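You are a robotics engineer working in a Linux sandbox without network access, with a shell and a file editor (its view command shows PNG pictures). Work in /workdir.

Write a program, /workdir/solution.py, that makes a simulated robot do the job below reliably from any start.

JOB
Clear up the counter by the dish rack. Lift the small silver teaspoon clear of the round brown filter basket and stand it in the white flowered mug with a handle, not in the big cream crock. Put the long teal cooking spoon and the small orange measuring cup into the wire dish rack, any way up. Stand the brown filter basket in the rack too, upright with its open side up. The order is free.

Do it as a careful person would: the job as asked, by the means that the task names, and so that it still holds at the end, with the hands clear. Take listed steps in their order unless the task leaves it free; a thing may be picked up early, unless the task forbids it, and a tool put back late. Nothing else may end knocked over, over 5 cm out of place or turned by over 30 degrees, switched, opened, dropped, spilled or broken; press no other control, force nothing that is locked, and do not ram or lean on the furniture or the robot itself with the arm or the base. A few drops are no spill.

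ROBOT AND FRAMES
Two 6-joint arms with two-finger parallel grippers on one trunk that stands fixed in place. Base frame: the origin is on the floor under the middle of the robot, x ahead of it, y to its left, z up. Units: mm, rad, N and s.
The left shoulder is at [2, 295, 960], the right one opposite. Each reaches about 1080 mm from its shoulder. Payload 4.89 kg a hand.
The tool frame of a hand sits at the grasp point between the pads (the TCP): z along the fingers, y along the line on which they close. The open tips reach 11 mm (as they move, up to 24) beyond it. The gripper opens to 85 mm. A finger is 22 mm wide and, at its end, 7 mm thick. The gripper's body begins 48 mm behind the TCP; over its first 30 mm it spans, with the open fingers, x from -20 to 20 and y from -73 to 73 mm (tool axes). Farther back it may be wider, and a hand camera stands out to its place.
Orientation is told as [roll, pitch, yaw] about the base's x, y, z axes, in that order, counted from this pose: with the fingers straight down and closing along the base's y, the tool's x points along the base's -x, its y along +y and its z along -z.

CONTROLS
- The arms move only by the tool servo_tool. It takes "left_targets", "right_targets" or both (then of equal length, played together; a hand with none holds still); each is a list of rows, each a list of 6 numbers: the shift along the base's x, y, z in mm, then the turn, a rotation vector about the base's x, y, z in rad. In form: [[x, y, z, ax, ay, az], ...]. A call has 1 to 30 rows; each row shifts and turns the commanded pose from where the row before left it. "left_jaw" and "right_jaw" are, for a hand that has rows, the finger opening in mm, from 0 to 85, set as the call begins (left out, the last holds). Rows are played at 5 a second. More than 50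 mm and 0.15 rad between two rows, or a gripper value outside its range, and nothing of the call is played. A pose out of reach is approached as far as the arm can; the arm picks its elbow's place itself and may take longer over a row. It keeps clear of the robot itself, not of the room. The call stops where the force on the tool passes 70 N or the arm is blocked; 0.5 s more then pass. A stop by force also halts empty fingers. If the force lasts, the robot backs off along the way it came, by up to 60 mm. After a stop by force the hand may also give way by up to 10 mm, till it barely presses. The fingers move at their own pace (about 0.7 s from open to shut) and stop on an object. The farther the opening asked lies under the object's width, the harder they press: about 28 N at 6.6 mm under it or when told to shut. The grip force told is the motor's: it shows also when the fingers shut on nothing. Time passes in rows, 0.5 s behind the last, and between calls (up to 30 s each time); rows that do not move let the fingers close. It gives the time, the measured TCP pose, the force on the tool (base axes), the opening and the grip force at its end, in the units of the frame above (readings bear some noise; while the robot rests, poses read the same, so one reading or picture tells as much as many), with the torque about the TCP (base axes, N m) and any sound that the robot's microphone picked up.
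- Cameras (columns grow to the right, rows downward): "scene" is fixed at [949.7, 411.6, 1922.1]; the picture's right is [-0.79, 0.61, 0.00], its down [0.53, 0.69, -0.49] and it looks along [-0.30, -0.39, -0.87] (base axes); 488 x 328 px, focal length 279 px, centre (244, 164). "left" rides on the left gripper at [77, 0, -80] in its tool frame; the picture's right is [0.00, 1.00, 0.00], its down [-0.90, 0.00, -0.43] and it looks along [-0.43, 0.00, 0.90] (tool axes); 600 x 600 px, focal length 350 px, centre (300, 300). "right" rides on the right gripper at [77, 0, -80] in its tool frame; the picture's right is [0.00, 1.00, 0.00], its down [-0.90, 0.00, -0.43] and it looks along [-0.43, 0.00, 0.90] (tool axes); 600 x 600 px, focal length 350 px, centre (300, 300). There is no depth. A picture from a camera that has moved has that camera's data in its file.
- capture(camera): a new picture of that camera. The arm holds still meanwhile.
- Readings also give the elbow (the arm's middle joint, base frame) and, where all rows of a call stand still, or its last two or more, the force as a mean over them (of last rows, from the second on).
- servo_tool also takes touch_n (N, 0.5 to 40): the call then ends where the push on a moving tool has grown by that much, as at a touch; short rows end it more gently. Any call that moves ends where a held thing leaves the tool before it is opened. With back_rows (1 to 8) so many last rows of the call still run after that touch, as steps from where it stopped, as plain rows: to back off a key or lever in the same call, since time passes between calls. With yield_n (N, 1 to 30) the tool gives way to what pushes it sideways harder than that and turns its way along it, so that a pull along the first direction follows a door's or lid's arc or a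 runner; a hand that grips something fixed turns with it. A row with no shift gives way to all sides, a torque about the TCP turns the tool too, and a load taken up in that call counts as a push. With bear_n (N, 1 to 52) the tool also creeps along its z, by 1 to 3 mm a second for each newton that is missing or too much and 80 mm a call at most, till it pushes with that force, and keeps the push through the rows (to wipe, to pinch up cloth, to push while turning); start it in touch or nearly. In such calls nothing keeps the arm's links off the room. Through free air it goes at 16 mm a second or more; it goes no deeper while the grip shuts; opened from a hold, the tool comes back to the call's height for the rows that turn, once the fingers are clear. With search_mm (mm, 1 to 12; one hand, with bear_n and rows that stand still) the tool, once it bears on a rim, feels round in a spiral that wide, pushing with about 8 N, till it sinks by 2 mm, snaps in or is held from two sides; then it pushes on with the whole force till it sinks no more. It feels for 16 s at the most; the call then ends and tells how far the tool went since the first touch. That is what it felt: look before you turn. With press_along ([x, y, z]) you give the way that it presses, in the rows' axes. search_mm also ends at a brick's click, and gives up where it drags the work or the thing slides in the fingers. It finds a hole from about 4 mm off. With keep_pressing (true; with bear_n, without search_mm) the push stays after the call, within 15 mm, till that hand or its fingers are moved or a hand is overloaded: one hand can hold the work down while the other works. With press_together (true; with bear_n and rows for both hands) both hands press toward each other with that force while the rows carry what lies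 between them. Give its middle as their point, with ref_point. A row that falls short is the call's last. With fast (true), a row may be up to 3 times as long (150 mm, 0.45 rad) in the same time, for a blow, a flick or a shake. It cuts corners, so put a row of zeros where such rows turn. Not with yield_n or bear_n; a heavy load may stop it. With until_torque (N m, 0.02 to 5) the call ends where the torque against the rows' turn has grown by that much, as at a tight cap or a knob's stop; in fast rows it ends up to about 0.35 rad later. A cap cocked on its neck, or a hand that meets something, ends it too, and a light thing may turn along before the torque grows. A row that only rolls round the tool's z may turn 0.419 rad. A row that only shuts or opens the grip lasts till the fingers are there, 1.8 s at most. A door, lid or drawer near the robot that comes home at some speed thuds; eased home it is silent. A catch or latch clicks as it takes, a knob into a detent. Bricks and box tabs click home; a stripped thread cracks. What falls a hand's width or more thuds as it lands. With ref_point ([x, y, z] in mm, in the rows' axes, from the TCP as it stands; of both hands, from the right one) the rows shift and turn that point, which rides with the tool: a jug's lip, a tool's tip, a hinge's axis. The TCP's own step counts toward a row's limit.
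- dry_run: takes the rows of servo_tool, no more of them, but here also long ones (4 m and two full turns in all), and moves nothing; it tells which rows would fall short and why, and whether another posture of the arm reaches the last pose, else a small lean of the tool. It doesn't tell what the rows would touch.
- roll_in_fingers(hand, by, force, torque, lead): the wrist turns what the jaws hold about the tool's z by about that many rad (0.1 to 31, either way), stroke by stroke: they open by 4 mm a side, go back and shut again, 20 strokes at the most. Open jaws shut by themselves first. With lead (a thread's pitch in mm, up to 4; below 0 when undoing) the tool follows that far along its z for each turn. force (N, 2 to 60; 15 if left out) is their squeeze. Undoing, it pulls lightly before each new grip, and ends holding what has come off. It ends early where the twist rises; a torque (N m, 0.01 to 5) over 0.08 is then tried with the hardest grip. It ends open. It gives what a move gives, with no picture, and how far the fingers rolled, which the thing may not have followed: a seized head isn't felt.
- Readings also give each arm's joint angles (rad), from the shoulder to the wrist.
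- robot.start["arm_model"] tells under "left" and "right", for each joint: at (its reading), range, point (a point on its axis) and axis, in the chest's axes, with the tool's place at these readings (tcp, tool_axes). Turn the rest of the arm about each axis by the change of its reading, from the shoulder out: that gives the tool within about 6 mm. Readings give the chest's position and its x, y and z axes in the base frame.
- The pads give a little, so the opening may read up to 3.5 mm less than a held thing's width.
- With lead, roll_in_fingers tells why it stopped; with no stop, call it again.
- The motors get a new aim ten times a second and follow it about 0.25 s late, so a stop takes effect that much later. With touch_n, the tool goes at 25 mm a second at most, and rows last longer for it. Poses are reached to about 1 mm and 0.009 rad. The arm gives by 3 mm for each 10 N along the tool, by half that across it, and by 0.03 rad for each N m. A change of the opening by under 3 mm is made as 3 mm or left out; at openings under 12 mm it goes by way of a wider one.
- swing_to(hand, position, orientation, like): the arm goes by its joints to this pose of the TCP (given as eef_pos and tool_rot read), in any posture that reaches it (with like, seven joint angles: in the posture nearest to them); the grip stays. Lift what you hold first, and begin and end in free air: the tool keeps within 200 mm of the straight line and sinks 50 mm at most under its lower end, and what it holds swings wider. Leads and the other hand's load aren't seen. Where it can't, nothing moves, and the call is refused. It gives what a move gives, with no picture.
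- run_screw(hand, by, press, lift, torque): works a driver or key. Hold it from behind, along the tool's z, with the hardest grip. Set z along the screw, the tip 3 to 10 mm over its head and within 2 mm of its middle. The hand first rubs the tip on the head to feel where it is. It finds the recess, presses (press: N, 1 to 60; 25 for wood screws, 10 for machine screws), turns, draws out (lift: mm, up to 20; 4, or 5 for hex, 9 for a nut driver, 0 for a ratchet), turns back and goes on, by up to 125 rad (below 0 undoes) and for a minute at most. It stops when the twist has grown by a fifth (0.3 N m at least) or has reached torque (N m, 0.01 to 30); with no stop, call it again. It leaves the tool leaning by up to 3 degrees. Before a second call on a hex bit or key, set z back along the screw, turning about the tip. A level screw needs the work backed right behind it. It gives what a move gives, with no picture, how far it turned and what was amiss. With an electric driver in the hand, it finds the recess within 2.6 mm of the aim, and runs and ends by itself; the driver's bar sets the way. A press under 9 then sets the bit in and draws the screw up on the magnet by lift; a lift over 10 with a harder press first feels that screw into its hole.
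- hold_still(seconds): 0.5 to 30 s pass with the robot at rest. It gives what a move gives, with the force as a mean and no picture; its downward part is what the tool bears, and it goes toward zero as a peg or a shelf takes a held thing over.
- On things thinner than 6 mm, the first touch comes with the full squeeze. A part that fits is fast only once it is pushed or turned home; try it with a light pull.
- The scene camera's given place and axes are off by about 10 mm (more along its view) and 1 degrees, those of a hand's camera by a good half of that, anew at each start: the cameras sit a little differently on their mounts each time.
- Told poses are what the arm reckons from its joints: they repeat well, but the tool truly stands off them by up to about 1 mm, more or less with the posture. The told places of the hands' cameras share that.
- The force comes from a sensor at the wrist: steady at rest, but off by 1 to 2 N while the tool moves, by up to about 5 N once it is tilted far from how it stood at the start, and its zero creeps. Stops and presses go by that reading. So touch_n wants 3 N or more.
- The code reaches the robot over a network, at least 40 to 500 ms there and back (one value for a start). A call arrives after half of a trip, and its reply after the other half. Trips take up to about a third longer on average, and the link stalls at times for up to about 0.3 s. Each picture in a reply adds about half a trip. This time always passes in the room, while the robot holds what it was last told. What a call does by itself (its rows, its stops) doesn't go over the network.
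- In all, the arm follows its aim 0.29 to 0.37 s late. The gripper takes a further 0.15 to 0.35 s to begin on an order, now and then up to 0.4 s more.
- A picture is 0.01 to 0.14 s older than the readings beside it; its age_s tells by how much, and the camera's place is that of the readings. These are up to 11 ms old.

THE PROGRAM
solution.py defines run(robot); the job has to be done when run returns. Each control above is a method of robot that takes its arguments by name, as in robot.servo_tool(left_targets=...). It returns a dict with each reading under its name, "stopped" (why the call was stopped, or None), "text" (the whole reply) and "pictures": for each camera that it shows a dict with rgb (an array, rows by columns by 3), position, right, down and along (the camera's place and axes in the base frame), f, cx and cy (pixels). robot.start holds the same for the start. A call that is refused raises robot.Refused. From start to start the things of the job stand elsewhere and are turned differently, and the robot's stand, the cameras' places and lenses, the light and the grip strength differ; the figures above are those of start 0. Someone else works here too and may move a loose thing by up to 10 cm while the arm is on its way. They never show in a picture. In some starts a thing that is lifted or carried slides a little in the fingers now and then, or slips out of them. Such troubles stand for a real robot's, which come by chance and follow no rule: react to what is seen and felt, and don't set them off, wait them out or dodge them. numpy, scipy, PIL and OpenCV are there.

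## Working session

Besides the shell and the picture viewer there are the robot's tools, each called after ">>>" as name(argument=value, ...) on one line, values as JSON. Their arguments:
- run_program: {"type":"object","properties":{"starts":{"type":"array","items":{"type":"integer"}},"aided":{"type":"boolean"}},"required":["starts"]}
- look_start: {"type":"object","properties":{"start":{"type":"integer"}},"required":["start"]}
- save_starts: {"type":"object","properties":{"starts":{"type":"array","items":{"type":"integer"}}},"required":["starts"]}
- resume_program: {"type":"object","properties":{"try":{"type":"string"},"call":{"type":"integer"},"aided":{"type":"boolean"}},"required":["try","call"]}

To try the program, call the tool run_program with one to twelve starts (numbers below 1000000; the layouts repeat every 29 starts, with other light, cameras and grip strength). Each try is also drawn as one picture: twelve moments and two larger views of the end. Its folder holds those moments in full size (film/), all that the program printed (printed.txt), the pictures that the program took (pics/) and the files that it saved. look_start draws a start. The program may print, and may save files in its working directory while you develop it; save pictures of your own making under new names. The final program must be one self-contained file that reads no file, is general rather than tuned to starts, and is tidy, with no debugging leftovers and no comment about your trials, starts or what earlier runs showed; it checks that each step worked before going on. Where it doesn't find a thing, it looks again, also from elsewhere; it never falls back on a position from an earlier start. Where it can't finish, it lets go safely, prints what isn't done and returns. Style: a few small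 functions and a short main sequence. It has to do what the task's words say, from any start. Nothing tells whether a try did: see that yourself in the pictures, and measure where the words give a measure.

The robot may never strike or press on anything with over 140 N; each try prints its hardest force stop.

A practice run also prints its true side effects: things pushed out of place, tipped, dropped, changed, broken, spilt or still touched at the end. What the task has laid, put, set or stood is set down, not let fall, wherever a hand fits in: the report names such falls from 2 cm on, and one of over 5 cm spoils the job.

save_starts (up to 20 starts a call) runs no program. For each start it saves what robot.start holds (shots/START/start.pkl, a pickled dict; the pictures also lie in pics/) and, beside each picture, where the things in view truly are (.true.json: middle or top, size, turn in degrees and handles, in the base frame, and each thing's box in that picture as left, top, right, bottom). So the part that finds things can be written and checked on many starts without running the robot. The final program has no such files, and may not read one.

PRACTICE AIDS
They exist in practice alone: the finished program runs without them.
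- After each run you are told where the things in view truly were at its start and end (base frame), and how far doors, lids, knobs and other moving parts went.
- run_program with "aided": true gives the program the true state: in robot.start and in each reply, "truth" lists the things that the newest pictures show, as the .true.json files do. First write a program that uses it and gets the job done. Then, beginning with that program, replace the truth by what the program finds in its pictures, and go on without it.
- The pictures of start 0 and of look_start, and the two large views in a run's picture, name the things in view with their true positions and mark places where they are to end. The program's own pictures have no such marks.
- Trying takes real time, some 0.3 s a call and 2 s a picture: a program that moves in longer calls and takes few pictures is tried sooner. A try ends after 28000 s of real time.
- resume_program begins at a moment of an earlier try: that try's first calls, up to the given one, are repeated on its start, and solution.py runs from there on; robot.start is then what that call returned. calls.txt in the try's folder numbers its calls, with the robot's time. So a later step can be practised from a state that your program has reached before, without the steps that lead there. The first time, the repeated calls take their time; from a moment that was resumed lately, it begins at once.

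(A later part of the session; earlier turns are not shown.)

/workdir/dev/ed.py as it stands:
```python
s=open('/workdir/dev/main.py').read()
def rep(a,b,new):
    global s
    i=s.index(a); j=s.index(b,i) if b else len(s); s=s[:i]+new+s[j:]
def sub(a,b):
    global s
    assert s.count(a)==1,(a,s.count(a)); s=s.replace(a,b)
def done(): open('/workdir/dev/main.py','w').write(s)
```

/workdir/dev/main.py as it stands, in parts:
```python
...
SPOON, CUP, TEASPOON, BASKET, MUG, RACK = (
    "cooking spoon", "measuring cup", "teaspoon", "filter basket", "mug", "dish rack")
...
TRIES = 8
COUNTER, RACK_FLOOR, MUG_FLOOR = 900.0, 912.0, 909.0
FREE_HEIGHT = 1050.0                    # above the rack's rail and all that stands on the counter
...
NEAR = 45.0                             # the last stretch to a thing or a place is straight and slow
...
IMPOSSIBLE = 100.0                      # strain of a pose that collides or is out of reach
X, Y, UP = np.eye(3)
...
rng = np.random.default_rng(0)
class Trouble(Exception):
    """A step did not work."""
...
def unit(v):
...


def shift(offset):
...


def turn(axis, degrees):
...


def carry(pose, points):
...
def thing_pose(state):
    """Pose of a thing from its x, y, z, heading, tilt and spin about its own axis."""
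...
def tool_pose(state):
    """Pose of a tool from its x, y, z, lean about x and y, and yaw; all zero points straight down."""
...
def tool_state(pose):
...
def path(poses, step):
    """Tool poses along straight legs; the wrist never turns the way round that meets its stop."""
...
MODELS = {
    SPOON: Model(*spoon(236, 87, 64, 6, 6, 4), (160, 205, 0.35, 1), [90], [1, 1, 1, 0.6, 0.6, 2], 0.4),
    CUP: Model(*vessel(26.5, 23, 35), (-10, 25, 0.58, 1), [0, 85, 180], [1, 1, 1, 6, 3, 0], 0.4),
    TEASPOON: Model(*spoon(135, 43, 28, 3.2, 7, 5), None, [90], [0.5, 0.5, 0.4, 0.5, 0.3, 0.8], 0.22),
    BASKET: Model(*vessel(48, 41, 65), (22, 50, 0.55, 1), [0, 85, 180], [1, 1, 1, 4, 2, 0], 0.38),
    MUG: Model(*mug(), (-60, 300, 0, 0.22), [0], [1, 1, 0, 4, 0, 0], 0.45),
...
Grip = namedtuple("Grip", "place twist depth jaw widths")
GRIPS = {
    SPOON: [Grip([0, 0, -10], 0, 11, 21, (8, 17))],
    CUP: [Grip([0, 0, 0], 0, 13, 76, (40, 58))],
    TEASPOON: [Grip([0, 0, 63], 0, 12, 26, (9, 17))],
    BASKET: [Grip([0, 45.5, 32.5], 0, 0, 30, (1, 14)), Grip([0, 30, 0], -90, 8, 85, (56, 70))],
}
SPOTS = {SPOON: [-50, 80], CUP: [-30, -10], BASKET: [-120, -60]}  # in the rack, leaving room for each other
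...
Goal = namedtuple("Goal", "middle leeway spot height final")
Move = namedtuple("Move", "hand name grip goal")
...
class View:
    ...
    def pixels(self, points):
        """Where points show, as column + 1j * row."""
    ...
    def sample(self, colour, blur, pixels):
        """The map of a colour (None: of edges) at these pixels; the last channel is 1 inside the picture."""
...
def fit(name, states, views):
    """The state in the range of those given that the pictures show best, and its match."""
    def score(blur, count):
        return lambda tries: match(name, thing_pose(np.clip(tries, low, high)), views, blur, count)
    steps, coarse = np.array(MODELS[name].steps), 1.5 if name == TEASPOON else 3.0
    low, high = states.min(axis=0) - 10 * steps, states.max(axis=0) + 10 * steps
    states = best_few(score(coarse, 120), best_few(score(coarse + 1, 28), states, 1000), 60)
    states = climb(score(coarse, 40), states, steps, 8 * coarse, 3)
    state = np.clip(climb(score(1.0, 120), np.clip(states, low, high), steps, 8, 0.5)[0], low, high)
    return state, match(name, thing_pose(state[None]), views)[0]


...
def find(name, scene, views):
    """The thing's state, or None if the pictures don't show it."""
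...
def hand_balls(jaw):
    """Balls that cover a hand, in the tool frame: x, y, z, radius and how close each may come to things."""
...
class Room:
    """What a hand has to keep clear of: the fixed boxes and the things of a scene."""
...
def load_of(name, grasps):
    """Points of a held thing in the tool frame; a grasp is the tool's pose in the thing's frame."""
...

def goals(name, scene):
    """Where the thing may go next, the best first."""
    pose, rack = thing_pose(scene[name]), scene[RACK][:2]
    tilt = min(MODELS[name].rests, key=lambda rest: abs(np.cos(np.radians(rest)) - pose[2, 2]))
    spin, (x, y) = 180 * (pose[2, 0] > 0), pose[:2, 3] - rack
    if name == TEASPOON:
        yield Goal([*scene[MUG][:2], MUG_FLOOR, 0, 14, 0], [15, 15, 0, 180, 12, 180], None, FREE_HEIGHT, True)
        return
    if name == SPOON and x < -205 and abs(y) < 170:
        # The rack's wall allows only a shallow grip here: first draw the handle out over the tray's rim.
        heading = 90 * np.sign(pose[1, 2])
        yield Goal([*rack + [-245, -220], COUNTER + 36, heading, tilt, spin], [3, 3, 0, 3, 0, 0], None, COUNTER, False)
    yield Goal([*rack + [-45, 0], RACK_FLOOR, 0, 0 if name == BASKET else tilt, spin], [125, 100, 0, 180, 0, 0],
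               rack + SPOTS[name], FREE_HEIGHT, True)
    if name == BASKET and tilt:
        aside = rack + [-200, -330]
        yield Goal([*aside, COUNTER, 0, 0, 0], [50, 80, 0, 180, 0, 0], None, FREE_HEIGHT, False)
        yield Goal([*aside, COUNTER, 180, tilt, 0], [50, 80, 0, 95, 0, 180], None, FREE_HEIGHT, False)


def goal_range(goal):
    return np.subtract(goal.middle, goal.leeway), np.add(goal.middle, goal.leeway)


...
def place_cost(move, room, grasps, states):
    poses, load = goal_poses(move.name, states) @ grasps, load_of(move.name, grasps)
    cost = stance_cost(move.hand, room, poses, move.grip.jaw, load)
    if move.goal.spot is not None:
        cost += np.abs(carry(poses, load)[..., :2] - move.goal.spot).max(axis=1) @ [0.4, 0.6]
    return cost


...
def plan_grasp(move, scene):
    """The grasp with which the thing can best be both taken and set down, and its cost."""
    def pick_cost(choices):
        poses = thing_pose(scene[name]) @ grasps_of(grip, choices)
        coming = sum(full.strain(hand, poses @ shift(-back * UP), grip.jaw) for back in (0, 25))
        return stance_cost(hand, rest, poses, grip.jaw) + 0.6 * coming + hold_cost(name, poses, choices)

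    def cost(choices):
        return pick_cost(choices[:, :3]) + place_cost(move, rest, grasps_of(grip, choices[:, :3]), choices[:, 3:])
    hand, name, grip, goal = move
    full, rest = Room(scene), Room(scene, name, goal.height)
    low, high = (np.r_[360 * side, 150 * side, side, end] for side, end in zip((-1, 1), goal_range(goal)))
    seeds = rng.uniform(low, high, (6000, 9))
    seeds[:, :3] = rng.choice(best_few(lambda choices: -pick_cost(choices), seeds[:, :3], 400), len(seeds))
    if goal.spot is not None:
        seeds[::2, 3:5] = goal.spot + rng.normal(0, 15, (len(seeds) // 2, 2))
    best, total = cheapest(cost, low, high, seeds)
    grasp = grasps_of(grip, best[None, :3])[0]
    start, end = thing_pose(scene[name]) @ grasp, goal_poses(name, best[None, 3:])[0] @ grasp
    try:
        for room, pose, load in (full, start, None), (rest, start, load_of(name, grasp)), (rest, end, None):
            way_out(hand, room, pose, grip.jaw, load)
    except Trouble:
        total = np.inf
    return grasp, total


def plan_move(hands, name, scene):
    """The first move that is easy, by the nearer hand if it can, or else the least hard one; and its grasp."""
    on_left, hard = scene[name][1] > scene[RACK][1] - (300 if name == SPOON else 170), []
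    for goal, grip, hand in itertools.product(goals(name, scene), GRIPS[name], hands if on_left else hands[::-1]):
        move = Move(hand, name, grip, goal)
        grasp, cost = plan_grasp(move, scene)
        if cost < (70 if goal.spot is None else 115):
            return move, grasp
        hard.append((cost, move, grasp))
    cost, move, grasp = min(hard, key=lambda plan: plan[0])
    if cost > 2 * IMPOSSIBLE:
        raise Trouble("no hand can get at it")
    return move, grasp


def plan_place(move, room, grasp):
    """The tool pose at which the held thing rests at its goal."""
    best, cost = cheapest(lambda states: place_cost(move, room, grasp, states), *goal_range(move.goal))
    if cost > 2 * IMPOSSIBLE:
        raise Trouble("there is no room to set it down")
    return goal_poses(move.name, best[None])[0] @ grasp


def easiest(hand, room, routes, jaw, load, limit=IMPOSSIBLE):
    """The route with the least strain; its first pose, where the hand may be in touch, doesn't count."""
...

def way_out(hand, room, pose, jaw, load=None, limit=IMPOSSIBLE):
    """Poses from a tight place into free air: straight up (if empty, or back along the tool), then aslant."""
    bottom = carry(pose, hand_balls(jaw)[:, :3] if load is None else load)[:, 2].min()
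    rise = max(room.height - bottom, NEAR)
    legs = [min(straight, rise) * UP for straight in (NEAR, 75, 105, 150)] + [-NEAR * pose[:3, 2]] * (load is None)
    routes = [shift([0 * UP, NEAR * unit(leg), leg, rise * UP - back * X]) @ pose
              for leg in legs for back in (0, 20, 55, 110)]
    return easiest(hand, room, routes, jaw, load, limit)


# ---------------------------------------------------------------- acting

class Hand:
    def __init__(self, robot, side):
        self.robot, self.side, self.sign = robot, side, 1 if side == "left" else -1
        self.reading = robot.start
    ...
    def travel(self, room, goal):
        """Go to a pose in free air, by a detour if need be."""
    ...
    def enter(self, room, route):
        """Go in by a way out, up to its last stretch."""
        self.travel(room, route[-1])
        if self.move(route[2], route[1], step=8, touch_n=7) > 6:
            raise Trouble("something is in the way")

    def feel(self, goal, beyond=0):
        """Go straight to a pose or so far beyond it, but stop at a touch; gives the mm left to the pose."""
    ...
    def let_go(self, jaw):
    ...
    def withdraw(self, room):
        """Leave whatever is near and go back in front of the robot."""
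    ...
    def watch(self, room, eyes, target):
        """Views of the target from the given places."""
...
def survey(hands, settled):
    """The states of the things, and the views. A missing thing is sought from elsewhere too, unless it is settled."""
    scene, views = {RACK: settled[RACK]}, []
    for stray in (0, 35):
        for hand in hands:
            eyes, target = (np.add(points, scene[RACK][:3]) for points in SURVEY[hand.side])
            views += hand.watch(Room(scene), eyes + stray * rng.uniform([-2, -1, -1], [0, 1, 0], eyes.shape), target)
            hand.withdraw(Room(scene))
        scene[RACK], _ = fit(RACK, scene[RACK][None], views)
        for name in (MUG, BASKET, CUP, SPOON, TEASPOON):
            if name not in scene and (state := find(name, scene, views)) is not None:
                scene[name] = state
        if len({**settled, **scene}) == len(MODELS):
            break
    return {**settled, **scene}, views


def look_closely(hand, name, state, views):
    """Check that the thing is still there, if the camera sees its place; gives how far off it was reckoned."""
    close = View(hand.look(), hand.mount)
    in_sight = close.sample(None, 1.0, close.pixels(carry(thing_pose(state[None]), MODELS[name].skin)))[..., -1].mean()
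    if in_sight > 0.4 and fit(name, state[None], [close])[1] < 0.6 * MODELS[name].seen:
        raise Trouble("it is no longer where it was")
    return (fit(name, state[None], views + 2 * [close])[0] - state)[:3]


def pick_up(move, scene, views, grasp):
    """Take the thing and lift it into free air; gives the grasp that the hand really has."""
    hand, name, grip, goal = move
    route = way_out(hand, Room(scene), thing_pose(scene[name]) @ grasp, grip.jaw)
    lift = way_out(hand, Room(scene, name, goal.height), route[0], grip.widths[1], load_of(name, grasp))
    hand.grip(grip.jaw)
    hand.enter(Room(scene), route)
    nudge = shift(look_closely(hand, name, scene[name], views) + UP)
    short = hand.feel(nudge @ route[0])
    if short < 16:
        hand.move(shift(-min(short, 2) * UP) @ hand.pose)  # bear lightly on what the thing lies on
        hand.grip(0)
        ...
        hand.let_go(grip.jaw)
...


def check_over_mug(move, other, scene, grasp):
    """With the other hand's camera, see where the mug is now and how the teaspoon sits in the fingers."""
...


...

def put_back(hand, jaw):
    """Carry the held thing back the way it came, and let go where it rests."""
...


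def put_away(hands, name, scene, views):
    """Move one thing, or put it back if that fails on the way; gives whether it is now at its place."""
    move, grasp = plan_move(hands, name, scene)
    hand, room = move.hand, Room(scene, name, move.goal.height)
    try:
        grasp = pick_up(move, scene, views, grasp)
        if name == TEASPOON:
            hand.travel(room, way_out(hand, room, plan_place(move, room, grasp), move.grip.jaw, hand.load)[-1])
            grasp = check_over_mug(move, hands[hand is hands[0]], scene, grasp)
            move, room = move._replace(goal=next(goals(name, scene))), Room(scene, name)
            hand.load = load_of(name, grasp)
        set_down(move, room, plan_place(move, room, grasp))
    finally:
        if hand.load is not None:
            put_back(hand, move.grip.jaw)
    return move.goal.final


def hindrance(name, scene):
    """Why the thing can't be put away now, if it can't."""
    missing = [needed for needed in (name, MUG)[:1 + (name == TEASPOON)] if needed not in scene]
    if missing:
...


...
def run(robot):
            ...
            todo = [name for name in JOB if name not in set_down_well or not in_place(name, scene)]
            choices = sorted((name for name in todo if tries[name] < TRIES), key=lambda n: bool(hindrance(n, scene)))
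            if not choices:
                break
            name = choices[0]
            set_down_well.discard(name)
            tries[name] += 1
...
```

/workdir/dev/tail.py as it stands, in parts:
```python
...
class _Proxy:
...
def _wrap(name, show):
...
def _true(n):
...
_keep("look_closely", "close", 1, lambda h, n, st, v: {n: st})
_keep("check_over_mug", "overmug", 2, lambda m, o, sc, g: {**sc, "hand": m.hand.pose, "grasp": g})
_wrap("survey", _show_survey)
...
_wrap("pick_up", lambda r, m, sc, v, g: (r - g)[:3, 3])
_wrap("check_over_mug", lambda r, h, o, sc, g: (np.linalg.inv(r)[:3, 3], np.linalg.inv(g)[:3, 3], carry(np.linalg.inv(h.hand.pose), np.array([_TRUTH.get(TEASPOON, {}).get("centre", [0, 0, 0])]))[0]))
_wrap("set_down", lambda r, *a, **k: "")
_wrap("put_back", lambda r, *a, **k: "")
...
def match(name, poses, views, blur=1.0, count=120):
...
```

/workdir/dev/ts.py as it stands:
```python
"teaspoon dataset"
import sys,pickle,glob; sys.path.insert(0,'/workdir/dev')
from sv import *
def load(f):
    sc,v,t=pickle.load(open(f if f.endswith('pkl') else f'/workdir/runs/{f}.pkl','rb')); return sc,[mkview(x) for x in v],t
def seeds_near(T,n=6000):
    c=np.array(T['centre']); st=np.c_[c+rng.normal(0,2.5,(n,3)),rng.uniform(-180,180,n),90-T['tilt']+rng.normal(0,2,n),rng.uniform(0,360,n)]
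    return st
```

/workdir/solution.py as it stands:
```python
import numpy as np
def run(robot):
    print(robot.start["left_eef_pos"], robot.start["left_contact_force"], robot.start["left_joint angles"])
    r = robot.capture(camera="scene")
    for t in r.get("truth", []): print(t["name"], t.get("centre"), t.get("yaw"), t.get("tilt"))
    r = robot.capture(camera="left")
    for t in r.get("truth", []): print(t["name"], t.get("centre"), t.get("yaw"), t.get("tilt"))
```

```bash
cd /workdir; cat > /tmp/t.py <<'E'
import sys,glob; sys.path.insert(0,'/workdir/dev')
from ts import *
for f in sorted(glob.glob('runs/014*/close*.pkl')):
    sc,v,t=load(f); (n,st),=sc.items(); c=v[0]
    ins=c.sample(None, 1.0, c.pixels(carry(thing_pose(st[None]), MODELS[n].skin)))[..., -1].mean()
    s,score=fit(n,st[None],[c]); T=t.get(n)
    print(f[9:-4],n[:8],'in',round(ins,2),'score',round(score,2),'shift',(s-st)[:3],'true off',(np.array(T['centre'])-st[:3]) if T else None)
E
python3 /tmp/t.py
```

```text
start100/close02 measurin in 0.99 score 0.7 shift [0.3 0.  2. ] true off [ 0.6 -0.3 -0.9]
start101/close02 measurin in 1.0 score 0.64 shift [ 0.6 -2.1 -0.6] true off [-0.3 -0.8  0.8]
start101/close04 measurin in 0.57 score 0.73 shift [ 1.3  1.5 -7. ] true off [-0.8 -0.5 -0.7]
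start101/close06 cooking  in 0.4 score 0.74 shift [  1.7  -7.8 -10. ] true off [-1.3 -1.9  1. ]
start101/close08 cooking  in 0.41 score 0.74 shift [ -2.6  10.  -10. ] true off [-0.8 -1.8  0.9]
start102/close02 measurin in 1.0 score 0.67 shift [-0.2  0.2  1. ] true off [-1.8  0.5 -0.1]
start102/close04 measurin in 0.49 score 0.76 shift [-0.8 -0.4 -2.5] true off [-0.6  0.7 -1.4]
start103/close02 measurin in 0.85 score 0.72 shift [-1.1 -0.3 -2.3] true off [-1.9 -0.1 -0.8]
start103/close04 measurin in 0.83 score 0.69 shift [-1.7  1.4  0.1] true off [-0.6  0.5 -1.3]
start103/close06 cooking  in 0.39 score 0.74 shift [ -1.  -10.   -1.1] true off [-1.6  0.3  1.1]
start103/close08 cooking  in 0.38 score 0.79 shift [ -0.4 -10.  -10. ] true off [-0.7 -0.6 -1.6]
start103/close10 teaspoon in 0.78 score 0.6 shift [ 2.4  1.6 -4. ] true off [ 0.9  1.5 -1.4]
start103/close12 filter b in 0.78 score 0.14 shift [-10.  -10.    7.8] true off [ 24.3 -50.3  -1.6]
start103/close14 teaspoon in 0.76 score 0.41 shift [1.  1.1 0.8] true off [-0.4  1.2  3.2]
start103/close16 teaspoon in 0.76 score 0.42 shift [-1.1 -2.6 -2.3] true off [-1.7  1.6  3.6]
start103/close18 teaspoon in 0.85 score 0.49 shift [-1.2  0.1  4. ] true off [-2.   1.9  2.4]
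start103/close20 teaspoon in 0.85 score 0.43 shift [-0.1  0.2  1.6] true off [-1.1  1.5  3.6]
start103/close23 filter b in 0.95 score 0.61 shift [ 0.8  0.8 -2.9] true off [-0.8  0.7 -1.9]
start103/close25 filter b in 0.75 score 0.63 shift [ 2.2  1.1 -7.6] true off [-0.3  1.3 -1.7]
start104/close02 measurin in 1.0 score 0.71 shift [ 0.1 -0.9 -0.2] true off [-0.3  1.2  0.1]
start104/close04 measurin in 1.0 score 0.65 shift [-1.6 -0.4 -0.1] true off [-0.7  0.7 -0. ]
start104/close06 cooking  in 0.4 score 0.65 shift [  3.4  -6.1 -10. ] true off [ 0.1 -0.5  0.5]
start104/close08 cooking  in 0.4 score 0.73 shift [ -0.2   0.7 -10. ] true off [ 0.6 -0.4 -0.4]
start104/close10 teaspoon in 0.89 score 0.57 shift [ 0.4  0.7 -0.4] true off [0.5 2.5 0.9]
start105/close02 measurin in 0.99 score 0.7 shift [ 1.   1.8 -0. ] true off [-1.5  0.4 -2.3]
start106/close02 measurin in 1.0 score 0.58 shift [1.4 0.3 0.5] true off [-2.3  1.6  0.5]
start106/close04 measurin in 1.0 score 0.52 shift [ 0.3  2.4 -0.6] true off [-0.4  2.1 -0.2]
start106/close06 cooking  in 0.41 score 0.62 shift [  1.7   1.9 -10. ] true off [0.4 0.6 0.9]
start106/close08 cooking  in 0.4 score 0.72 shift [-0.7 -9.3 -9.4] true off [-0.3  0.4 -0.8]
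start106/close10 teaspoon in 0.87 score 0.5 shift [ 1.3  1.5 -1.4] true off [ 0.1  1.5 -0.1]
start106/close12 filter b in 0.99 score 0.31 shift [-5.4  8.1 -9.7] true off [-63.1  -2.8   0.1]
start107/close02 measurin in 1.0 score 0.66 shift [0.2 0.2 1.9] true off [0.5 2.  1. ]
start107/close04 measurin in 1.0 score 0.66 shift [ 2.1 -0.5  0.4] true off [0.6 1.7 1. ]
start107/close06 cooking  in 0.43 score 0.64 shift [ 1.3 -4.3 -5.4] true off [-0.1 -0.4  2.4]
start107/close08 cooking  in 0.43 score 0.81 shift [  0.1  -8.8 -10. ] true off [0.5 0.3 0.7]
start107/close10 teaspoon in 0.85 score 0.54 shift [ 1.4  1.1 -2.4] true off [-0.1  1.4  2.4]
```

```bash
cd /workdir; cp dev/main.py dev/main_v3.py; cat > /tmp/e.py <<'E'
import sys; sys.path.insert(0,'/workdir/dev')
import ed; from ed import *
sub("    TEASPOON: [Grip([0, 0, 63], 0, 12, 26, (9, 17))],","    TEASPOON: [Grip([0, 0, 63], 0, 12, 26, (9, 17)), Grip([0, 0, -46], 0, 12, 42, (22, 32))],")
sub("""    low, high = states.min(axis=0) - 10 * steps, states.max(axis=0) + 10 * steps
""","""    margin = steps * [10, 10, 10, 10, 10, 0]
    low, high = states.min(axis=0) - margin, states.max(axis=0) + margin
""")
rep("def goals(name, scene):","def goal_range",'''def goals(name, scene):
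    """Where the thing may go next, the best first."""
    pose, rack = thing_pose(scene[name]), scene[RACK][:2]
    tilt = min(MODELS[name].rests, key=lambda rest: abs(np.cos(np.radians(rest)) - pose[2, 2]))
    spin, (x, y), aside = 180 * (pose[2, 0] > 0), pose[:2, 3] - rack, [*rack + [-200, -330], COUNTER]
    if name == SPOON and x < -205 and abs(y) < 170:
        # The rack's wall allows only a shallow grip here: first draw the handle out over the tray's rim.
        heading = 90 * np.sign(pose[1, 2])
        yield Goal([*rack + [-245, -220], COUNTER + 36, heading, tilt, spin], [3, 3, 0, 3, 0, 0], None, COUNTER, False)
    if name == TEASPOON:
        yield Goal([*scene[MUG][:2], MUG_FLOOR, 0, 14, 0], [15, 15, 0, 180, 12, 180], None, FREE_HEIGHT, True)
    else:
        yield Goal([*rack + [-45, 0], RACK_FLOOR, 0, tilt * (name != BASKET), spin],
                   [125, 100, 0, 180, 22 * (name == SPOON), 0], rack + SPOTS[name], FREE_HEIGHT, True)
    if name == BASKET and tilt:
        yield Goal([*aside, 0, 0, 0], [50, 80, 0, 180, 0, 0], None, FREE_HEIGHT, False)
    if name in (BASKET, TEASPOON) and tilt:
        yield Goal([*aside, 180, tilt, spin], [50, 80, 0, 90, 0, 180 * (name == BASKET)], None, FREE_HEIGHT, False)


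''')
sub("""        cost += np.abs(carry(poses, load)[..., :2] - move.goal.spot).max(axis=1) @ [0.4, 0.6]
""","""        cost += np.abs(carry(poses, load)[..., :2] - move.goal.spot).max(axis=1) @ [0.4, 0.6]
        cost += np.abs(states[:, 4] - move.goal.middle[4])
""")
sub("""        for room, pose, load in (full, start, None), (rest, start, load_of(name, grasp)), (rest, end, None):
            way_out(hand, room, pose, grip.jaw, load)
""","""        way_out(hand, full, start, grip.jaw)
        for pose in start, end:
            way_out(hand, rest, pose, grip.jaw, load_of(name, grasp))
""")
rep("def plan_move(","def plan_place",'''def plan_move(hands, name, scene):
    """The move to the first goal that isn't too hard, by the nearer hand if that is easy; and its grasp."""
    on_left, plans = scene[name][1] > scene[RACK][1] - (300 if name == SPOON else 170), []
    for goal in goals(name, scene):
        for grip, hand in itertools.product(GRIPS[name], hands if on_left else hands[::-1]):
            move = Move(hand, name, grip, goal)
            plans.append((move, *plan_grasp(move, scene)))
            if plans[-1][2] < (70 if goal.spot is None else 115):
                break
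        move, grasp, cost = min(plans, key=lambda plan: plan[2])
        if cost < 140:
            break
    if cost > 2 * IMPOSSIBLE:
        raise Trouble("no hand can get at it")
    return move, grasp


''')
sub("""    bottom = carry(pose, hand_balls(jaw)[:, :3] if load is None else load)[:, 2].min()
    rise = max(room.height - bottom, NEAR)
""","""    if load is None:
        bottom = carry(pose, hand_balls(jaw)[:, :3])[:, 2].min()
    else:  # it may swing down in the fingers
        bottom = pose[2, 3] - np.linalg.norm(load, axis=1).max() + 10
    rise = max(room.height - bottom, NEAR)
""")
sub("""    if in_sight > 0.4 and fit(name, state[None], [close])[1] < 0.6 * MODELS[name].seen:""","""    if in_sight > 0.33 and fit(name, state[None], [close])[1] < MODELS[name].seen:""")
sub("""        scene[RACK], _ = fit(RACK, scene[RACK][None], views)
""","""        scene[RACK], _ = fit(RACK, scene[RACK] + rng.normal(0, 15, (3000, 6)) * [1, 1, 0, 0.1, 0, 0], views)
""")
rep("def check_over_mug(","def put_back",'''def check_hold(move, other, scene, grasp):
    """With the other hand's camera, see how a spoon now sits in the fingers, and where its mug stands."""
    name, tool, pinch = move.name, move.hand.pose, shift(move.grip.depth * UP)
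    target = np.r_[(tool[:2, 3] + move.goal.middle[:2]) / 2, FREE_HEIGHT]
    eyes = target + np.array([[-290, 260, 150], [-210, 400, 200]]) * [1, other.sign, 1]
    views = other.watch(Room(scene, without=name), eyes, target)
    if name == TEASPOON:
        mug = find(MUG, scene, views)
        if mug is None:
            raise Trouble("the mug is no longer where it was")
        if np.linalg.norm((mug - scene[MUG])[:2]) > 8:
            scene[MUG] = mug
    swings = rng.normal(0, 1, 40000) * rng.choice([12, 60], 40000)
    grasps = grasp @ pinch @ shift(rng.normal(0, 2.5, (40000, 3))) @ turn(Y, swings) @ np.linalg.inv(pinch)
    scores = match(name, tool @ np.linalg.inv(grasps), views) * (1 - np.abs(swings) / 300)
    return grasps[scores.argmax()] if scores.max() > 0.7 * MODELS[name].seen else grasp


def set_down(move, room, grasp):
    """Lower the held thing until it rests at its goal and let go, unless it meets something too early."""
    hand, jaw, place = move.hand, move.grip.jaw, plan_place(move, room, grasp)
    route = way_out(hand, room, place, jaw, hand.load)
    rests = hand.enter(room, route) and hand.feel(place, beyond=40) < 25
    if rests:
        hand.let_go(jaw)
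    hand.move(*[pose for pose in route[1:-1] if pose[2, 3] > hand.pose[2, 3]], route[-1], step=20)
    return rests


''')
sub('''        """Go in by a way out, up to its last stretch."""
        self.travel(room, route[-1])
        if self.move(route[2], route[1], step=8, touch_n=7) > 6:
            raise Trouble("something is in the way")
''','''        """Go in by a way out, up to its last stretch; gives whether the way was free."""
        self.travel(room, route[-1])
        return self.move(route[2], route[1], step=8, touch_n=7) < 6
''')
sub("""    hand.enter(Room(scene), route)
""","""    if not hand.enter(Room(scene), route):
        raise Trouble("something is in the way")
""")
rep("def put_away(","def hindrance",'''def put_away(hands, name, scene, views):
    """Move one thing, or put it back if that fails on the way; gives whether it is now at its place."""
    move, grasp = plan_move(hands, name, scene)
    hand, room = move.hand, Room(scene, name, move.goal.height)
    try:
        grasp = pick_up(move, scene, views, grasp)
        for _ in range(3):
            if name in (SPOON, TEASPOON) and move.goal.final:
                hand.travel(room, way_out(hand, room, plan_place(move, room, grasp), move.grip.jaw, hand.load)[-1])
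                grasp = check_hold(move, hands[hand is hands[0]], scene, grasp)
                hand.load, room = load_of(name, grasp), Room(scene, name)
                move = move._replace(goal=next(goal for goal in goals(name, scene) if goal.final))
            if set_down(move, room, grasp):
                return move.goal.final
        raise Trouble("something is in the way")
    finally:
        if hand.load is not None:
            put_back(hand, move.grip.jaw)


''')
sub("""            choices = sorted((name for name in todo if tries[name] < TRIES), key=lambda n: bool(hindrance(n, scene)))
            if not choices:
                break
            name = choices[0]
""","""            choices = [name for name in todo if tries[name] < TRIES]
            if not choices:
                break
            name = min(choices, key=lambda name: (bool(hindrance(name, scene)), tries[name] // 4))
""")
done()
E
python3 /tmp/e.py; python3 - <<'E'
s=open('/workdir/dev/tail.py').read()
s=s.replace('"check_over_mug"','"check_hold"').replace("_TRUTH.get(TEASPOON, {})","_TRUTH.get(h.name, {})").replace('"grasp": g})','"grasp": g, "name": m.name, "grip": tuple(m.grip)})')
s=s.replace('_wrap("set_down", lambda r, *a, **k: "")','_wrap("set_down", lambda r, *a, **k: r)')
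s=s.replace('lambda r, h, o, sc, g: (np.linalg.inv(r)[:3, 3],','lambda r, h, o, sc, g: ("swing", np.degrees(Rotation.from_matrix((np.linalg.inv(g) @ r)[:3, :3]).as_rotvec()[1]).round(), _true(h.name), np.linalg.inv(r)[:3, 3],')
open('/workdir/dev/tail.py','w').write(s)
E
(python3 dev/sim.py 0 1 2 4 > /tmp/s1.txt 2>&1 & python3 dev/sim.py 9 11 16 19 > /tmp/s2.txt 2>&1; wait); cat /tmp/s1.txt /tmp/s2.txt | sed 's/  */ /g'
```

```text
<sys>:0: UserWarning: Gimbal lock detected. Setting third angle to zero since it is not possible to uniquely determine all angles.
0 [0. 0.]
 measurin r FINAL 76 [ 652. -186. 928. -11. -32. -18.] [909. 121. 940. 16. -29. 29.] [0. 0.] [ 0. 26. 0. 26.] 14
 cooking l aside 21 [692. 87. 921. 1. -18. -87.] [698. -97. 946. 1. -18. -87.] [0. 0.] [0. 9. 0. 9.] 12
 cooking l FINAL 21 [701. -97. 927. -0. -0. -87.] [905. 202. 928. 0. -2. 7.] [0. 0.] [ 0. 46. 45. 46.] 11
 teaspoon r FINAL 26 [858. -77. 978. -7. -9. 89.] [ 826. -376. 1036. 5. -65. 6.] [0. 0.] [ 0. 12. 0. 0.] 12
 filter b r FINAL 30 [ 836. -102. 965. 9. -14. 32.] [808. 116. 977. 7. -15. 24.] [0. 0.] [0. 0. 0. 0.] 11
1 [-50. 0.]
 measurin r FINAL 76 [ 719. -136. 929. -8. -22. -19.] [911. 122. 941. 11. -21. 29.] [0. 0.] [0. 0. 0. 0.] 14
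 cooking l aside 21 [692. 87. 921. 1. -18. -87.] [699. -92. 946. 1. -18. -87.] [0. 0.] [0. 9. 0. 9.] 12
 cooking l FINAL 21 [703. -92. 927. -0. -0. 93.] [885. 202. 923. 0. 0. -7.] [0. 0.] [ 0. 19. 0. 5.] 11
 teaspoon r FINAL 26 [859. -75. 978. -16. -7. 89.] [ 781. -389. 1038. 1. -57. 4.] [0. 0.] [ 0. 12. 0. 0.] 13
 filter b r FINAL 30 [ 829. -107. 965. 8. -8. 43.] [805. 115. 977. 5. -10. 28.] [0. 0.] [0. 0. 0. 0.] 12
2 [ 0. 50.]
 measurin r FINAL 76 [ 713. -167. 928. -9. -38. -13.] [901. 120. 940. 21. -33. 33.] [0. 0.] [ 0. 0. 10. 0.] 15
 cooking l aside 21 [692. 87. 921. 1. -18. -87.] [699. -95. 946. 1. -18. -87.] [0. 0.] [0. 9. 0. 9.] 14
 cooking l FINAL 21 [703. -95. 927. -0. -0. -87.] [905. 202. 923. -0. 0. 7.] [0. 0.] [ 0. 19. 39. 5.] 11
 teaspoon r FINAL 26 [857. -77. 978. -3. -12. 90.] [ 781. -344. 1035. -7. -69. -3.] [0. 0.] [ 0. 12. 0. 0.] 14
 filter b r FINAL 30 [840. -99. 965. 12. -24. 26.] [815. 118. 977. 7. -26. 15.] [0. 1.] [0. 0. 0. 0.] 14
4 [ 0. -50.]
 measurin r FINAL 76 [ 650. -208. 929. -9. -25. -19.] [910. 122. 941. 13. -24. 28.] [0. 0.] [ 0. 30. 0. 30.] 15
 cooking l aside 21 [692. 87. 921. 1. -18. -87.] [698. -95. 946. 1. -18. -87.] [0. 0.] [0. 9. 0. 9.] 14
 cooking l FINAL 21 [701. -95. 927. -0. -0. 93.] [885. 202. 923. -0. -0. -7.] [0. 0.] [ 0. 99. 24. 99.] 13
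 teaspoon r FINAL 26 [859. -75. 978. -13. -7. 89.] [ 782. -390. 1037. -7. -59. -5.] [0. 0.] [ 0. 12. 0. 0.] 17
 filter b r FINAL 30 [ 830. -106. 965. 7. -8. 42.] [805. 115. 977. 5. -10. 28.] [0. 0.] [0. 0. 0. 0.] 13
<sys>:0: UserWarning: Gimbal lock detected. Setting third angle to zero since it is not possible to uniquely determine all angles.
9 [ 50. -50.]
 measurin r FINAL 76 [ 661. -220. 928. -6. -37. -10.] [908. 120. 940. 20. -32. 33.] [0. 0.] [ 0. 15. 0. 15.] 13
 cooking l aside 21 [692. 87. 921. 1. -18. -87.] [698. -97. 946. 1. -18. -87.] [0. 0.] [0. 9. 0. 9.] 11
 cooking l FINAL 21 [700. -96. 927. -5. -5. -87.] [902. 209. 950. 5. -18. 0.] [0. 0.] [ 0. 99. 54. 99.] 11
 teaspoon r FINAL 26 [857. -78. 978. -2. -12. 90.] [ 863. -378. 1035. -8. -70. -2.] [0. 0.] [ 0. 12. 9. 0.] 13
 filter b r FINAL 30 [ 834. -103. 965. 11. -16. 35.] [808. 116. 977. 8. -18. 24.] [0. 0.] [0. 0. 0. 0.] 13
11 [50. 0.]
 measurin r FINAL 76 [ 788. -260. 927. 0. -43. 0.] [900. 120. 939. 25. -35. 35.] [0. 0.] [ 0. 0. 10. 10.] 13
 cooking l aside 21 [692. 87. 921. 1. -18. -87.] [699. -92. 946. 1. -18. -87.] [0. 0.] [0. 9. 0. 9.] 10
 cooking l FINAL 21 [702. -92. 927. -1. -2. -87.] [903. 207. 952. 3. -14. 7.] [0. 0.] [ 0. 99. 52. 99.] 11
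 teaspoon r FINAL 26 [857. -78. 978. -1. -16. 90.] [ 752. -407. 1035. 14. -70. 14.] [0. 0.] [ 0. 12. 0. 0.] 13
 filter b r FINAL 30 [858. -95. 965. 1. -34. 2.] [824. 119. 977. 1. -34. 2.] [0. 0.] [0. 0. 0. 0.] 13
16 [-50. -50.]
 measurin r FINAL 76 [ 647. -171. 930. -6. -17. -19.] [912. 122. 942. 8. -16. 28.] [0. 0.] [ 0. 38. 0. 38.] 14
 cooking l aside 21 [692. 87. 921. 1. -18. -87.] [699. -95. 946. 1. -18. -87.] [0. 0.] [0. 9. 0. 9.] 15
 cooking l FINAL 21 [703. -95. 927. 0. -0. -87.] [905. 202. 923. 0. 0. 7.] [0. 0.] [ 0. 43. 0. 43.] 12
 teaspoon r FINAL 26 [859. -75. 978. -16. -7. 89.] [ 699. -360. 1037. 2. -55. 5.] [0. 2.] [ 0. 12. 2. 2.] 14
 filter b r FINAL 30 [ 830. -106. 965. 7. -8. 41.] [806. 116. 977. 5. -10. 26.] [0. 0.] [0. 0. 0. 0.] 12
19 [50. 0.]
 measurin r FINAL 76 [ 641. -315. 927. 28. -33. 40.] [900. 120. 939. 25. -35. 35.] [0. 0.] [ 0. 42. 8. 42.] 16
 cooking l aside 21 [692. 87. 921. 1. -18. -87.] [698. -95. 946. 1. -18. -87.] [0. 0.] [0. 9. 0. 9.] 13
 cooking l FINAL 21 [701. -95. 927. -1. -0. -87.] [903. 205. 952. 2. -14. 7.] [0. 0.] [ 0. 99. 52. 99.] 13
 teaspoon r FINAL 26 [857. -79. 978. -2. -16. 90.] [ 804. -374. 1035. -22. -68. -14.] [0. 0.] [ 0. 12. 0. 0.] 15
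 filter b r FINAL 30 [847. -96. 965. 10. -33. 17.] [825. 120. 977. 1. -35. 2.] [0. 0.] [0. 0. 0. 0.] 16
```

```bash
cd /workdir; cat > /tmp/e.py <<'E'
import sys; sys.path.insert(0,'/workdir/dev')
import ed; from ed import *
sub("cost += np.abs(states[:, 4] - move.goal.middle[4])","cost += 2.5 * np.abs(states[:, 4] - move.goal.middle[4])")
rep("def way_out(","# ---------------------------------------------------------------- acting",'''def way_out(hand, room, pose, jaw, load=None, limit=IMPOSSIBLE):
    """Poses from a tight place into free air: straight up (if empty, or back along the tool), then aslant."""
    if load is None:
        bottom = carry(pose, hand_balls(jaw)[:, :3])[:, 2].min()
    else:  # it may swing down in the fingers
        bottom = pose[2, 3] - np.linalg.norm(load, axis=1).max() + 10
    rise, outward = max(room.height - bottom, NEAR), unit(np.cross(pose[:3, 3] - hand.base, UP))
    legs = [min(straight, rise) * UP for straight in (NEAR, 75, 105, 150)] + [-NEAR * pose[:3, 2]] * (load is None)
    tops = [tool_pose(tool_state(pose) + [-back, 0, rise, *lean * outward[:2], 0])
            for back, lean in ((0, 0), (20, 0), (55, 0), (110, 0), (0, 18), (40, 25))]
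    routes = [[pose, shift(NEAR * unit(leg)) @ pose, shift(leg) @ pose, top] for leg in legs for top in tops]
    return easiest(hand, room, routes, jaw, load, limit)


''')
done()
E
python3 /tmp/e.py; export N="co te"; (python3 dev/sim.py 0 1 2 4 > /tmp/s1.txt 2>&1 & python3 dev/sim.py 9 11 16 19 > /tmp/s2.txt 2>&1; wait); cat /tmp/s1.txt /tmp/s2.txt | sed 's/  */ /g' | grep -v -E "aside|Gimbal"
```

```text
0 [0. 0.]
 cooking l FINAL 21 [698. -97. 927. 0. 0. 93.] [885. 202. 923. 0. 0. -7.] [0. 0.] [ 0. 48. 0. 0.] 9
 teaspoon r FINAL 26 [858. -77. 978. -7. -9. 89.] [ 827. -385. 1036. -22. -62. -18.] [0. 0.] [ 0. 12. 0. 0.] 14
1 [-50. 0.]
 cooking l FINAL 21 [697. -93. 927. -0. 1. 91.] [885. 203. 923. 1. -0. -7.] [0. 0.] [ 0. 57. 0. 0.] 9
 teaspoon r FINAL 26 [859. -75. 978. -16. -7. 89.] [ 781. -389. 1038. 2. -57. 4.] [0. 0.] [ 0. 12. 0. 0.] 15
2 [ 0. 50.]
 cooking l FINAL 21 [697. -96. 927. 0. 0. -88.] [905. 202. 923. 0. -0. 7.] [0. 0.] [ 0. 71. 0. 0.] 8
 teaspoon r FINAL 26 [858. -78. 978. -2. -12. 90.] [ 779. -339. 1035. 15. -68. 15.] [0. 0.] [ 0. 12. 0. 0.] 15
4 [ 0. -50.]
 cooking l FINAL 21 [704. -92. 927. 0. 0. 93.] [883. 202. 923. -0. -0. -7.] [0. 0.] [ 0. 19. 0. 0.] 10
 teaspoon r FINAL 26 [859. -76. 978. -8. -7. 90.] [ 782. -390. 1036. -7. -64. -4.] [0. 0.] [ 0. 12. 0. 0.] 13
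9 [ 50. -50.]
 cooking l FINAL 21 [703. -89. 927. -14. -1. -87.] [899. 204. 923. 2. -14. 6.] [0. 0.] [ 0. 19. 0. 0.] 10
 teaspoon r FINAL 26 [857. -78. 978. -2. -13. 90.] [ 864. -379. 1035. -7. -70. -2.] [0. 0.] [ 0. 12. 0. 0.] 14
11 [50. 0.]
 cooking l FINAL 21 [700. -90. 927. -11. -5. -87.] [898. 208. 923. 5. -11. -0.] [0. 0.] [ 0. 19. 0. 0.] 10
 teaspoon r FINAL 26 [857. -78. 978. -1. -16. 90.] [ 753. -410. 1035. -2. -71. 2.] [0. 0.] [ 0. 12. 0. 0.] 15
16 [-50. -50.]
 cooking l FINAL 21 [704. -94. 927. -0. -0. -87.] [905. 202. 923. 0. -0. 7.] [0. 0.] [ 0. 44. 0. 0.] 10
 teaspoon r FINAL 26 [859. -75. 978. -16. -7. 89.] [ 699. -368. 1037. -11. -55. -13.] [0. 1.] [ 0. 12. 1. 0.] 16
19 [50. 0.]
 cooking l FINAL 21 [701. -92. 927. -10. -0. -87.] [893. 203. 923. 1. -9. 7.] [0. 0.] [ 0. 19. 0. 0.] 11
 teaspoon r FINAL 26 [857. -79. 978. -2. -16. 90.] [ 804. -373. 1035. -16. -69. -9.] [0. 0.] [ 0. 12. 0. 0.] 15
```

```bash
cd /workdir; cat dev/build.sh; cat > /tmp/h.py <<'E'

def run(robot):
    global plan_move, pick_up
    p = _Proxy(robot); hands = [Hand(p, "left"), Hand(p, "right")]
    hands[0].mount = np.array([4.9,1.7,0,0,0.1,-0.1]); hands[1].mount = np.array([2.4,6.2,-3.4,0.5,-0.5,-0.3])
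    scene = {RACK: np.array([944.5,184.3,900,0.2,0,0]), CUP: np.array([916,173.8,931,126.2,-1.3,180]), MUG: np.array([742.1,-392.4,947.5,7.5,0,180]),
             BASKET: np.array([861.6,-89.8,932.2,-155,2.2,180]), SPOON: np.array([699.1,-34.1,917.9,95.1,82.2,180]), TEASPOON: np.array([860.7,-90.6,966.2,89.2,91.3,180])}
    grasp = np.linalg.inv(thing_pose(scene[SPOON])) @ tool_pose(np.array([699,-44.2,927.8,0.8,-0.4,-84.6]))
    h = hands[0]; move = Move(h, SPOON, GRIPS[SPOON][0], next(goals(SPOON, scene)))
    r = robot.hold_still(seconds=2); print(r["text"][:600])
    h.load = load_of(SPOON, grasp); h.move(shift([0,0,100]) @ h.pose)
    plan_move = lambda *a: (move, grasp); pick_up = lambda *a: grasp
    print(put_away(hands, SPOON, scene, []))
    for h in hands: h.withdraw(Room(scene, without=SPOON))
E
dev/build.sh /tmp/h.py
```

```text
#!/bin/bash
cd /workdir; cat dev/main.py dev/tail.py "$@" > solution.py
```

>>> resume_program(try="runs/014_start101", call=132, aided=true)

```text
start 101: the program crashed; ended at 436 s after 14 calls; force stops 0; side effects: none; picture: runs/017_start101/film.png
truly, at the start (base frame, mm): teaspoon middle [860.0, -91.0, 969.0], turned 180.0 degrees; mug middle [725.0, -396.0, 948.0], turned -172.0 degrees; cooking spoon middle [695.0, 147.0, 911.0], turned -177.0 degrees; dish rack top [905.0, 185.0, 911.0], turned 180.0 degrees; coffee filter basket middle [860.0, -90.0, 933.0], turned 180.0 degrees; quarter cup measure middle [714.0, -154.0, 918.0], turned 5.0 degrees
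truly, at the end (base frame, mm): teaspoon middle [860.0, -91.0, 969.0], turned 180.0 degrees; mug middle [725.0, -396.0, 948.0], turned -172.0 degrees; cooking spoon middle [689.0, -4.0, 922.0], turned -157.0 degrees; dish rack top [905.0, 185.0, 911.0], turned 180.0 degrees; coffee filter basket middle [860.0, -90.0, 933.0], turned 180.0 degrees; quarter cup measure middle [915.0, 173.0, 930.0], turned 110.0 degrees; glass cupboard left door middle [888.0, -276.0, 1459.0], turned to 0.0 degrees (shut 0.0, open 95.0); china spoon rest middle [1035.0, -33.0, 1402.0], turned -180.0 degrees; drain board middle [915.0, 185.0, 908.0], turned 180.0 degrees; dish rack middle [945.0, 185.0, 962.0], turned 180.0 degrees
truly, parts that move: towel drawer slides from 0 (shut) to 402 (open) mm: -0 at the start, -0 to -0 on the way, -0 at the end; glass cupboard left door turns from 0 (shut) to 95 (open) degrees: 0 at the start, 0 to 0 on the way, 0 at the end
clock: 385.2
left_eef_pos: [700.1, -44.4, 1072.5]
left_tool_rot: [0.004, 0.003, -1.485]
left_contact_force: [-0.1, 0.1, -0.7]
left_mean force: [0.04, -0.22, -0.69]
left_ft_torque: [0.0, -0.02, -0.04]
left_width: 12.0
left_gripper_force: 44.9
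left_joint angles: [0.459, 0.749, 0.0, 0.712, 1.463, 1.576, -1.026]
left_elbow: [316.0, 286.0, 1270.8]
right_eef_pos: [480.0, -310.3, 1229.2]
right_tool_rot: [0.002, -0.176, -0.004]
right_contact_force: [0.6, 0.0, -0.5]
right_mean force: [0.73, 0.13, -0.53]
right_ft_torque: [0.01, 0.09, -0.03]
right_width: 0.0
right_gripper_force: 33.2
right_joint angles: 
Traceback (most recent call last):
  File "solution.py", line 958, in run
    print(put_away(hands, SPOON, scene, []))
          ~~~~~~~~^^^^^^^^^^^^^^^^^^^^^^^^^
  File "solution.py", line 807, in put_away
    grasp = check_hold(move, hands[hand is hands[0]], scene, grasp)
  File "solution.py", line 899, in g
    try: r = f(*a, **k)
             ~^^^^^^^^^
  File "solution.py", line 922, in g
    try: return f(*a)
                ~^^^^
  File "solution.py", line 776, in check_hold
    scores = match(name, tool @ np.linalg.inv(grasps), views) * (1 - np.abs(swings) / 300)
             ~~~~~^^^^^^^^^^^^^^^^^^^^^^^^^^^^^^^^^^^^^^^^^^^
  File "solution.py", line 939, in match
    r = _match(name, poses, views, blur, count)
  File "solution.py", line 280, in match
    edge = view.sample(None, blur, at)
  File "solution.py", line 240, in sample
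    return cv2.remap(self.layers[colour, blur], np.float32(pixels.real), np.float32(pixels.imag), cv2.INTER_LINEAR)
           ~~~~~~~~~^^^^^^^^^^^^^^^^^^^^^^^^^^^^^^^^^^^^^^^^^^^^^^^^^^^^^^^^^^^^^^^^^^^^^^^^^^^^^^^^^^^^^^^^^^^^^^^
cv2.error: OpenCV(4.12.0) /io/opencv/modules/imgproc/src/imgwarp.cpp:1713: error: (-215:Assertion failed) dst.cols < SHRT_MAX && dst.rows < SHRT_MAX && src.cols < SHRT_MAX && src.rows < SHRT_MAX in function 'remap'
```

```bash
cd /workdir; sed -i 's/swings = rng.normal(0, 1, 40000) \* rng.choice(\[12, 60\], 40000)/swings = rng.normal(0, rng.choice([12, 60], 30000))/; s/shift(rng.normal(0, 2.5, (40000, 3)))/shift(rng.normal(0, 2.5, (len(swings), 3)))/; s/SPOON: \[Grip(\[0, 0, -10\]/SPOON: [Grip([0, 0, -15]/' dev/main.py; sed -i 's/    r = robot.hold_still.*//' /tmp/h.py; dev/build.sh /tmp/h.py; grep -n "swings" dev/main.py
```

```text
774:    swings = rng.normal(0, rng.choice([12, 60], 30000))
775:    grasps = grasp @ pinch @ shift(rng.normal(0, 2.5, (len(swings), 3))) @ turn(Y, swings) @ np.linalg.inv(pinch)
776:    scores = match(name, tool @ np.linalg.inv(grasps), views) * (1 - np.abs(swings) / 300)
```

>>> resume_program(try="runs/014_start101", call=132, aided=true)

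```text
start 101: the program ran to its end; ended at 427 s after 13 calls; force stops 0; side effects: cooking spoon was let fall 3 cm into its place; picture: runs/018_start101/film.png
truly, at the start (base frame, mm): teaspoon middle [860.0, -91.0, 969.0], turned 180.0 degrees; mug middle [725.0, -396.0, 948.0], turned -172.0 degrees; cooking spoon middle [695.0, 147.0, 911.0], turned -177.0 degrees; dish rack top [905.0, 185.0, 911.0], turned 180.0 degrees; coffee filter basket middle [860.0, -90.0, 933.0], turned 180.0 degrees; quarter cup measure middle [714.0, -154.0, 918.0], turned 5.0 degrees
truly, at the end (base frame, mm): teaspoon middle [860.0, -91.0, 969.0], turned 180.0 degrees; mug middle [725.0, -396.0, 948.0], turned -172.0 degrees; cooking spoon middle [916.0, 252.0, 919.0], turned -86.0 degrees; dish rack top [905.0, 185.0, 911.0], turned 180.0 degrees; coffee filter basket middle [860.0, -90.0, 933.0], turned 180.0 degrees; quarter cup measure middle [915.0, 173.0, 930.0], turned 110.0 degrees; peppercorns jar middle [665.0, -570.0, 943.0], turned -150.0 degrees
truly, parts that move: towel drawer slides from 0 (shut) to 402 (open) mm: -0 at the start, -0 to -0 on the way, -0 at the end; glass cupboard left door turns from 0 (shut) to 95 (open) degrees: 0 at the start, 0 to 0 on the way, 0 at the end
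True
```

```bash
cd /workdir; cut -c1-220 runs/018_start101/log.txt; python3 - <<'E'
import sys,glob; sys.path.insert(0,'/workdir/dev')
from ts import *
sc,v,t=load(glob.glob('runs/018_start101/overmug*.pkl')[0])
cv2.imwrite('/tmp/a.png',np.hstack([w.rgb[::-1,::-1,::-1] for w in v]))
E
```

```text
  1 l 3  384.1 [ 700.3  -44.2 1172.6    0.1   -0.3  -85.1] F [0.3, 0.4, -0.4] w 12.0 44.9 
plan_place [903.4 252.1 923.2   1.3  -6.9   7. ] t 1.4
  2 l 18  390.0 [ 902.9  251.9 1167.2   -2.3  -24.3    6.9] F [-0.2, 0.3, -1.4] w 12.0 45.2 
  3 r 14  393.8 [ 715.    -5.7 1211.1   46.9  -40.9    4.1] F [1.5, 0.8, -3.0] w 0.0 33.4 
  5 r 7  396.2 [ 785.5 -123.3 1240.5   59.1  -19.9    5.3] F [1.9, 0.9, -2.6] w 0.0 33.7 
saved overmug 1
check_hold ('swing', np.float64(-64.0), ' true [909.0, 252.0, 1159.0] yaw -67.0 tilt 53', array([5.1, 2.9, 1.9]), array([ 9.9,  1. , 10. ]), array([-2.2,  0.2, 10. ])) t 1.7
plan_place [914.7 253.9 953.9   4.5 -50.4   4.5] t 1.3
  7 l 6  401.4 [ 895.2  254.9 1157.7    4.7  -50.5    4.6] F [-0.1, -1.0, -2.8] w 12.0 44.9 
  8 l 21 {'touch_n': 7} 408.7 [914.1 252.9 998.6   4.7 -50.5   4.6] F [-0.2, -0.8, -1.9] w 12.0 44.9 
  9 l 30 {'touch_n': 4} 414.6 [914.  252.5 952.    4.6 -50.8   4.6] F [-0.6, -0.6, -2.3] w 12.0 44.5 stopped in row 26 (left hand): the force on the tool changed by as muc
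  10 l 1 {'left_jaw': 21} 416.0 [914.  252.5 952.1   4.5 -50.8   4.6] F [-0.3, -0.4, -1.9] w 21.6 0.0 
  11 l 12  419.2 [ 894.1  254.  1158.3    4.8  -50.2    4.6] F [0.0, -0.6, -2.4] w 21.6 0.1 
set_down True t 1.4
  12 l 15  423.0 [ 479.6  309.7 1229.7   -0.1   -9.8   -0. ] F [0.6, -0.3, -0.8] w 21.6 0.1 
  13 r 13  426.4 [ 479.9 -310.8 1230.    -0.1  -10.2    0.2] F [0.5, 0.1, -0.4] w 0.0 33.9 
```

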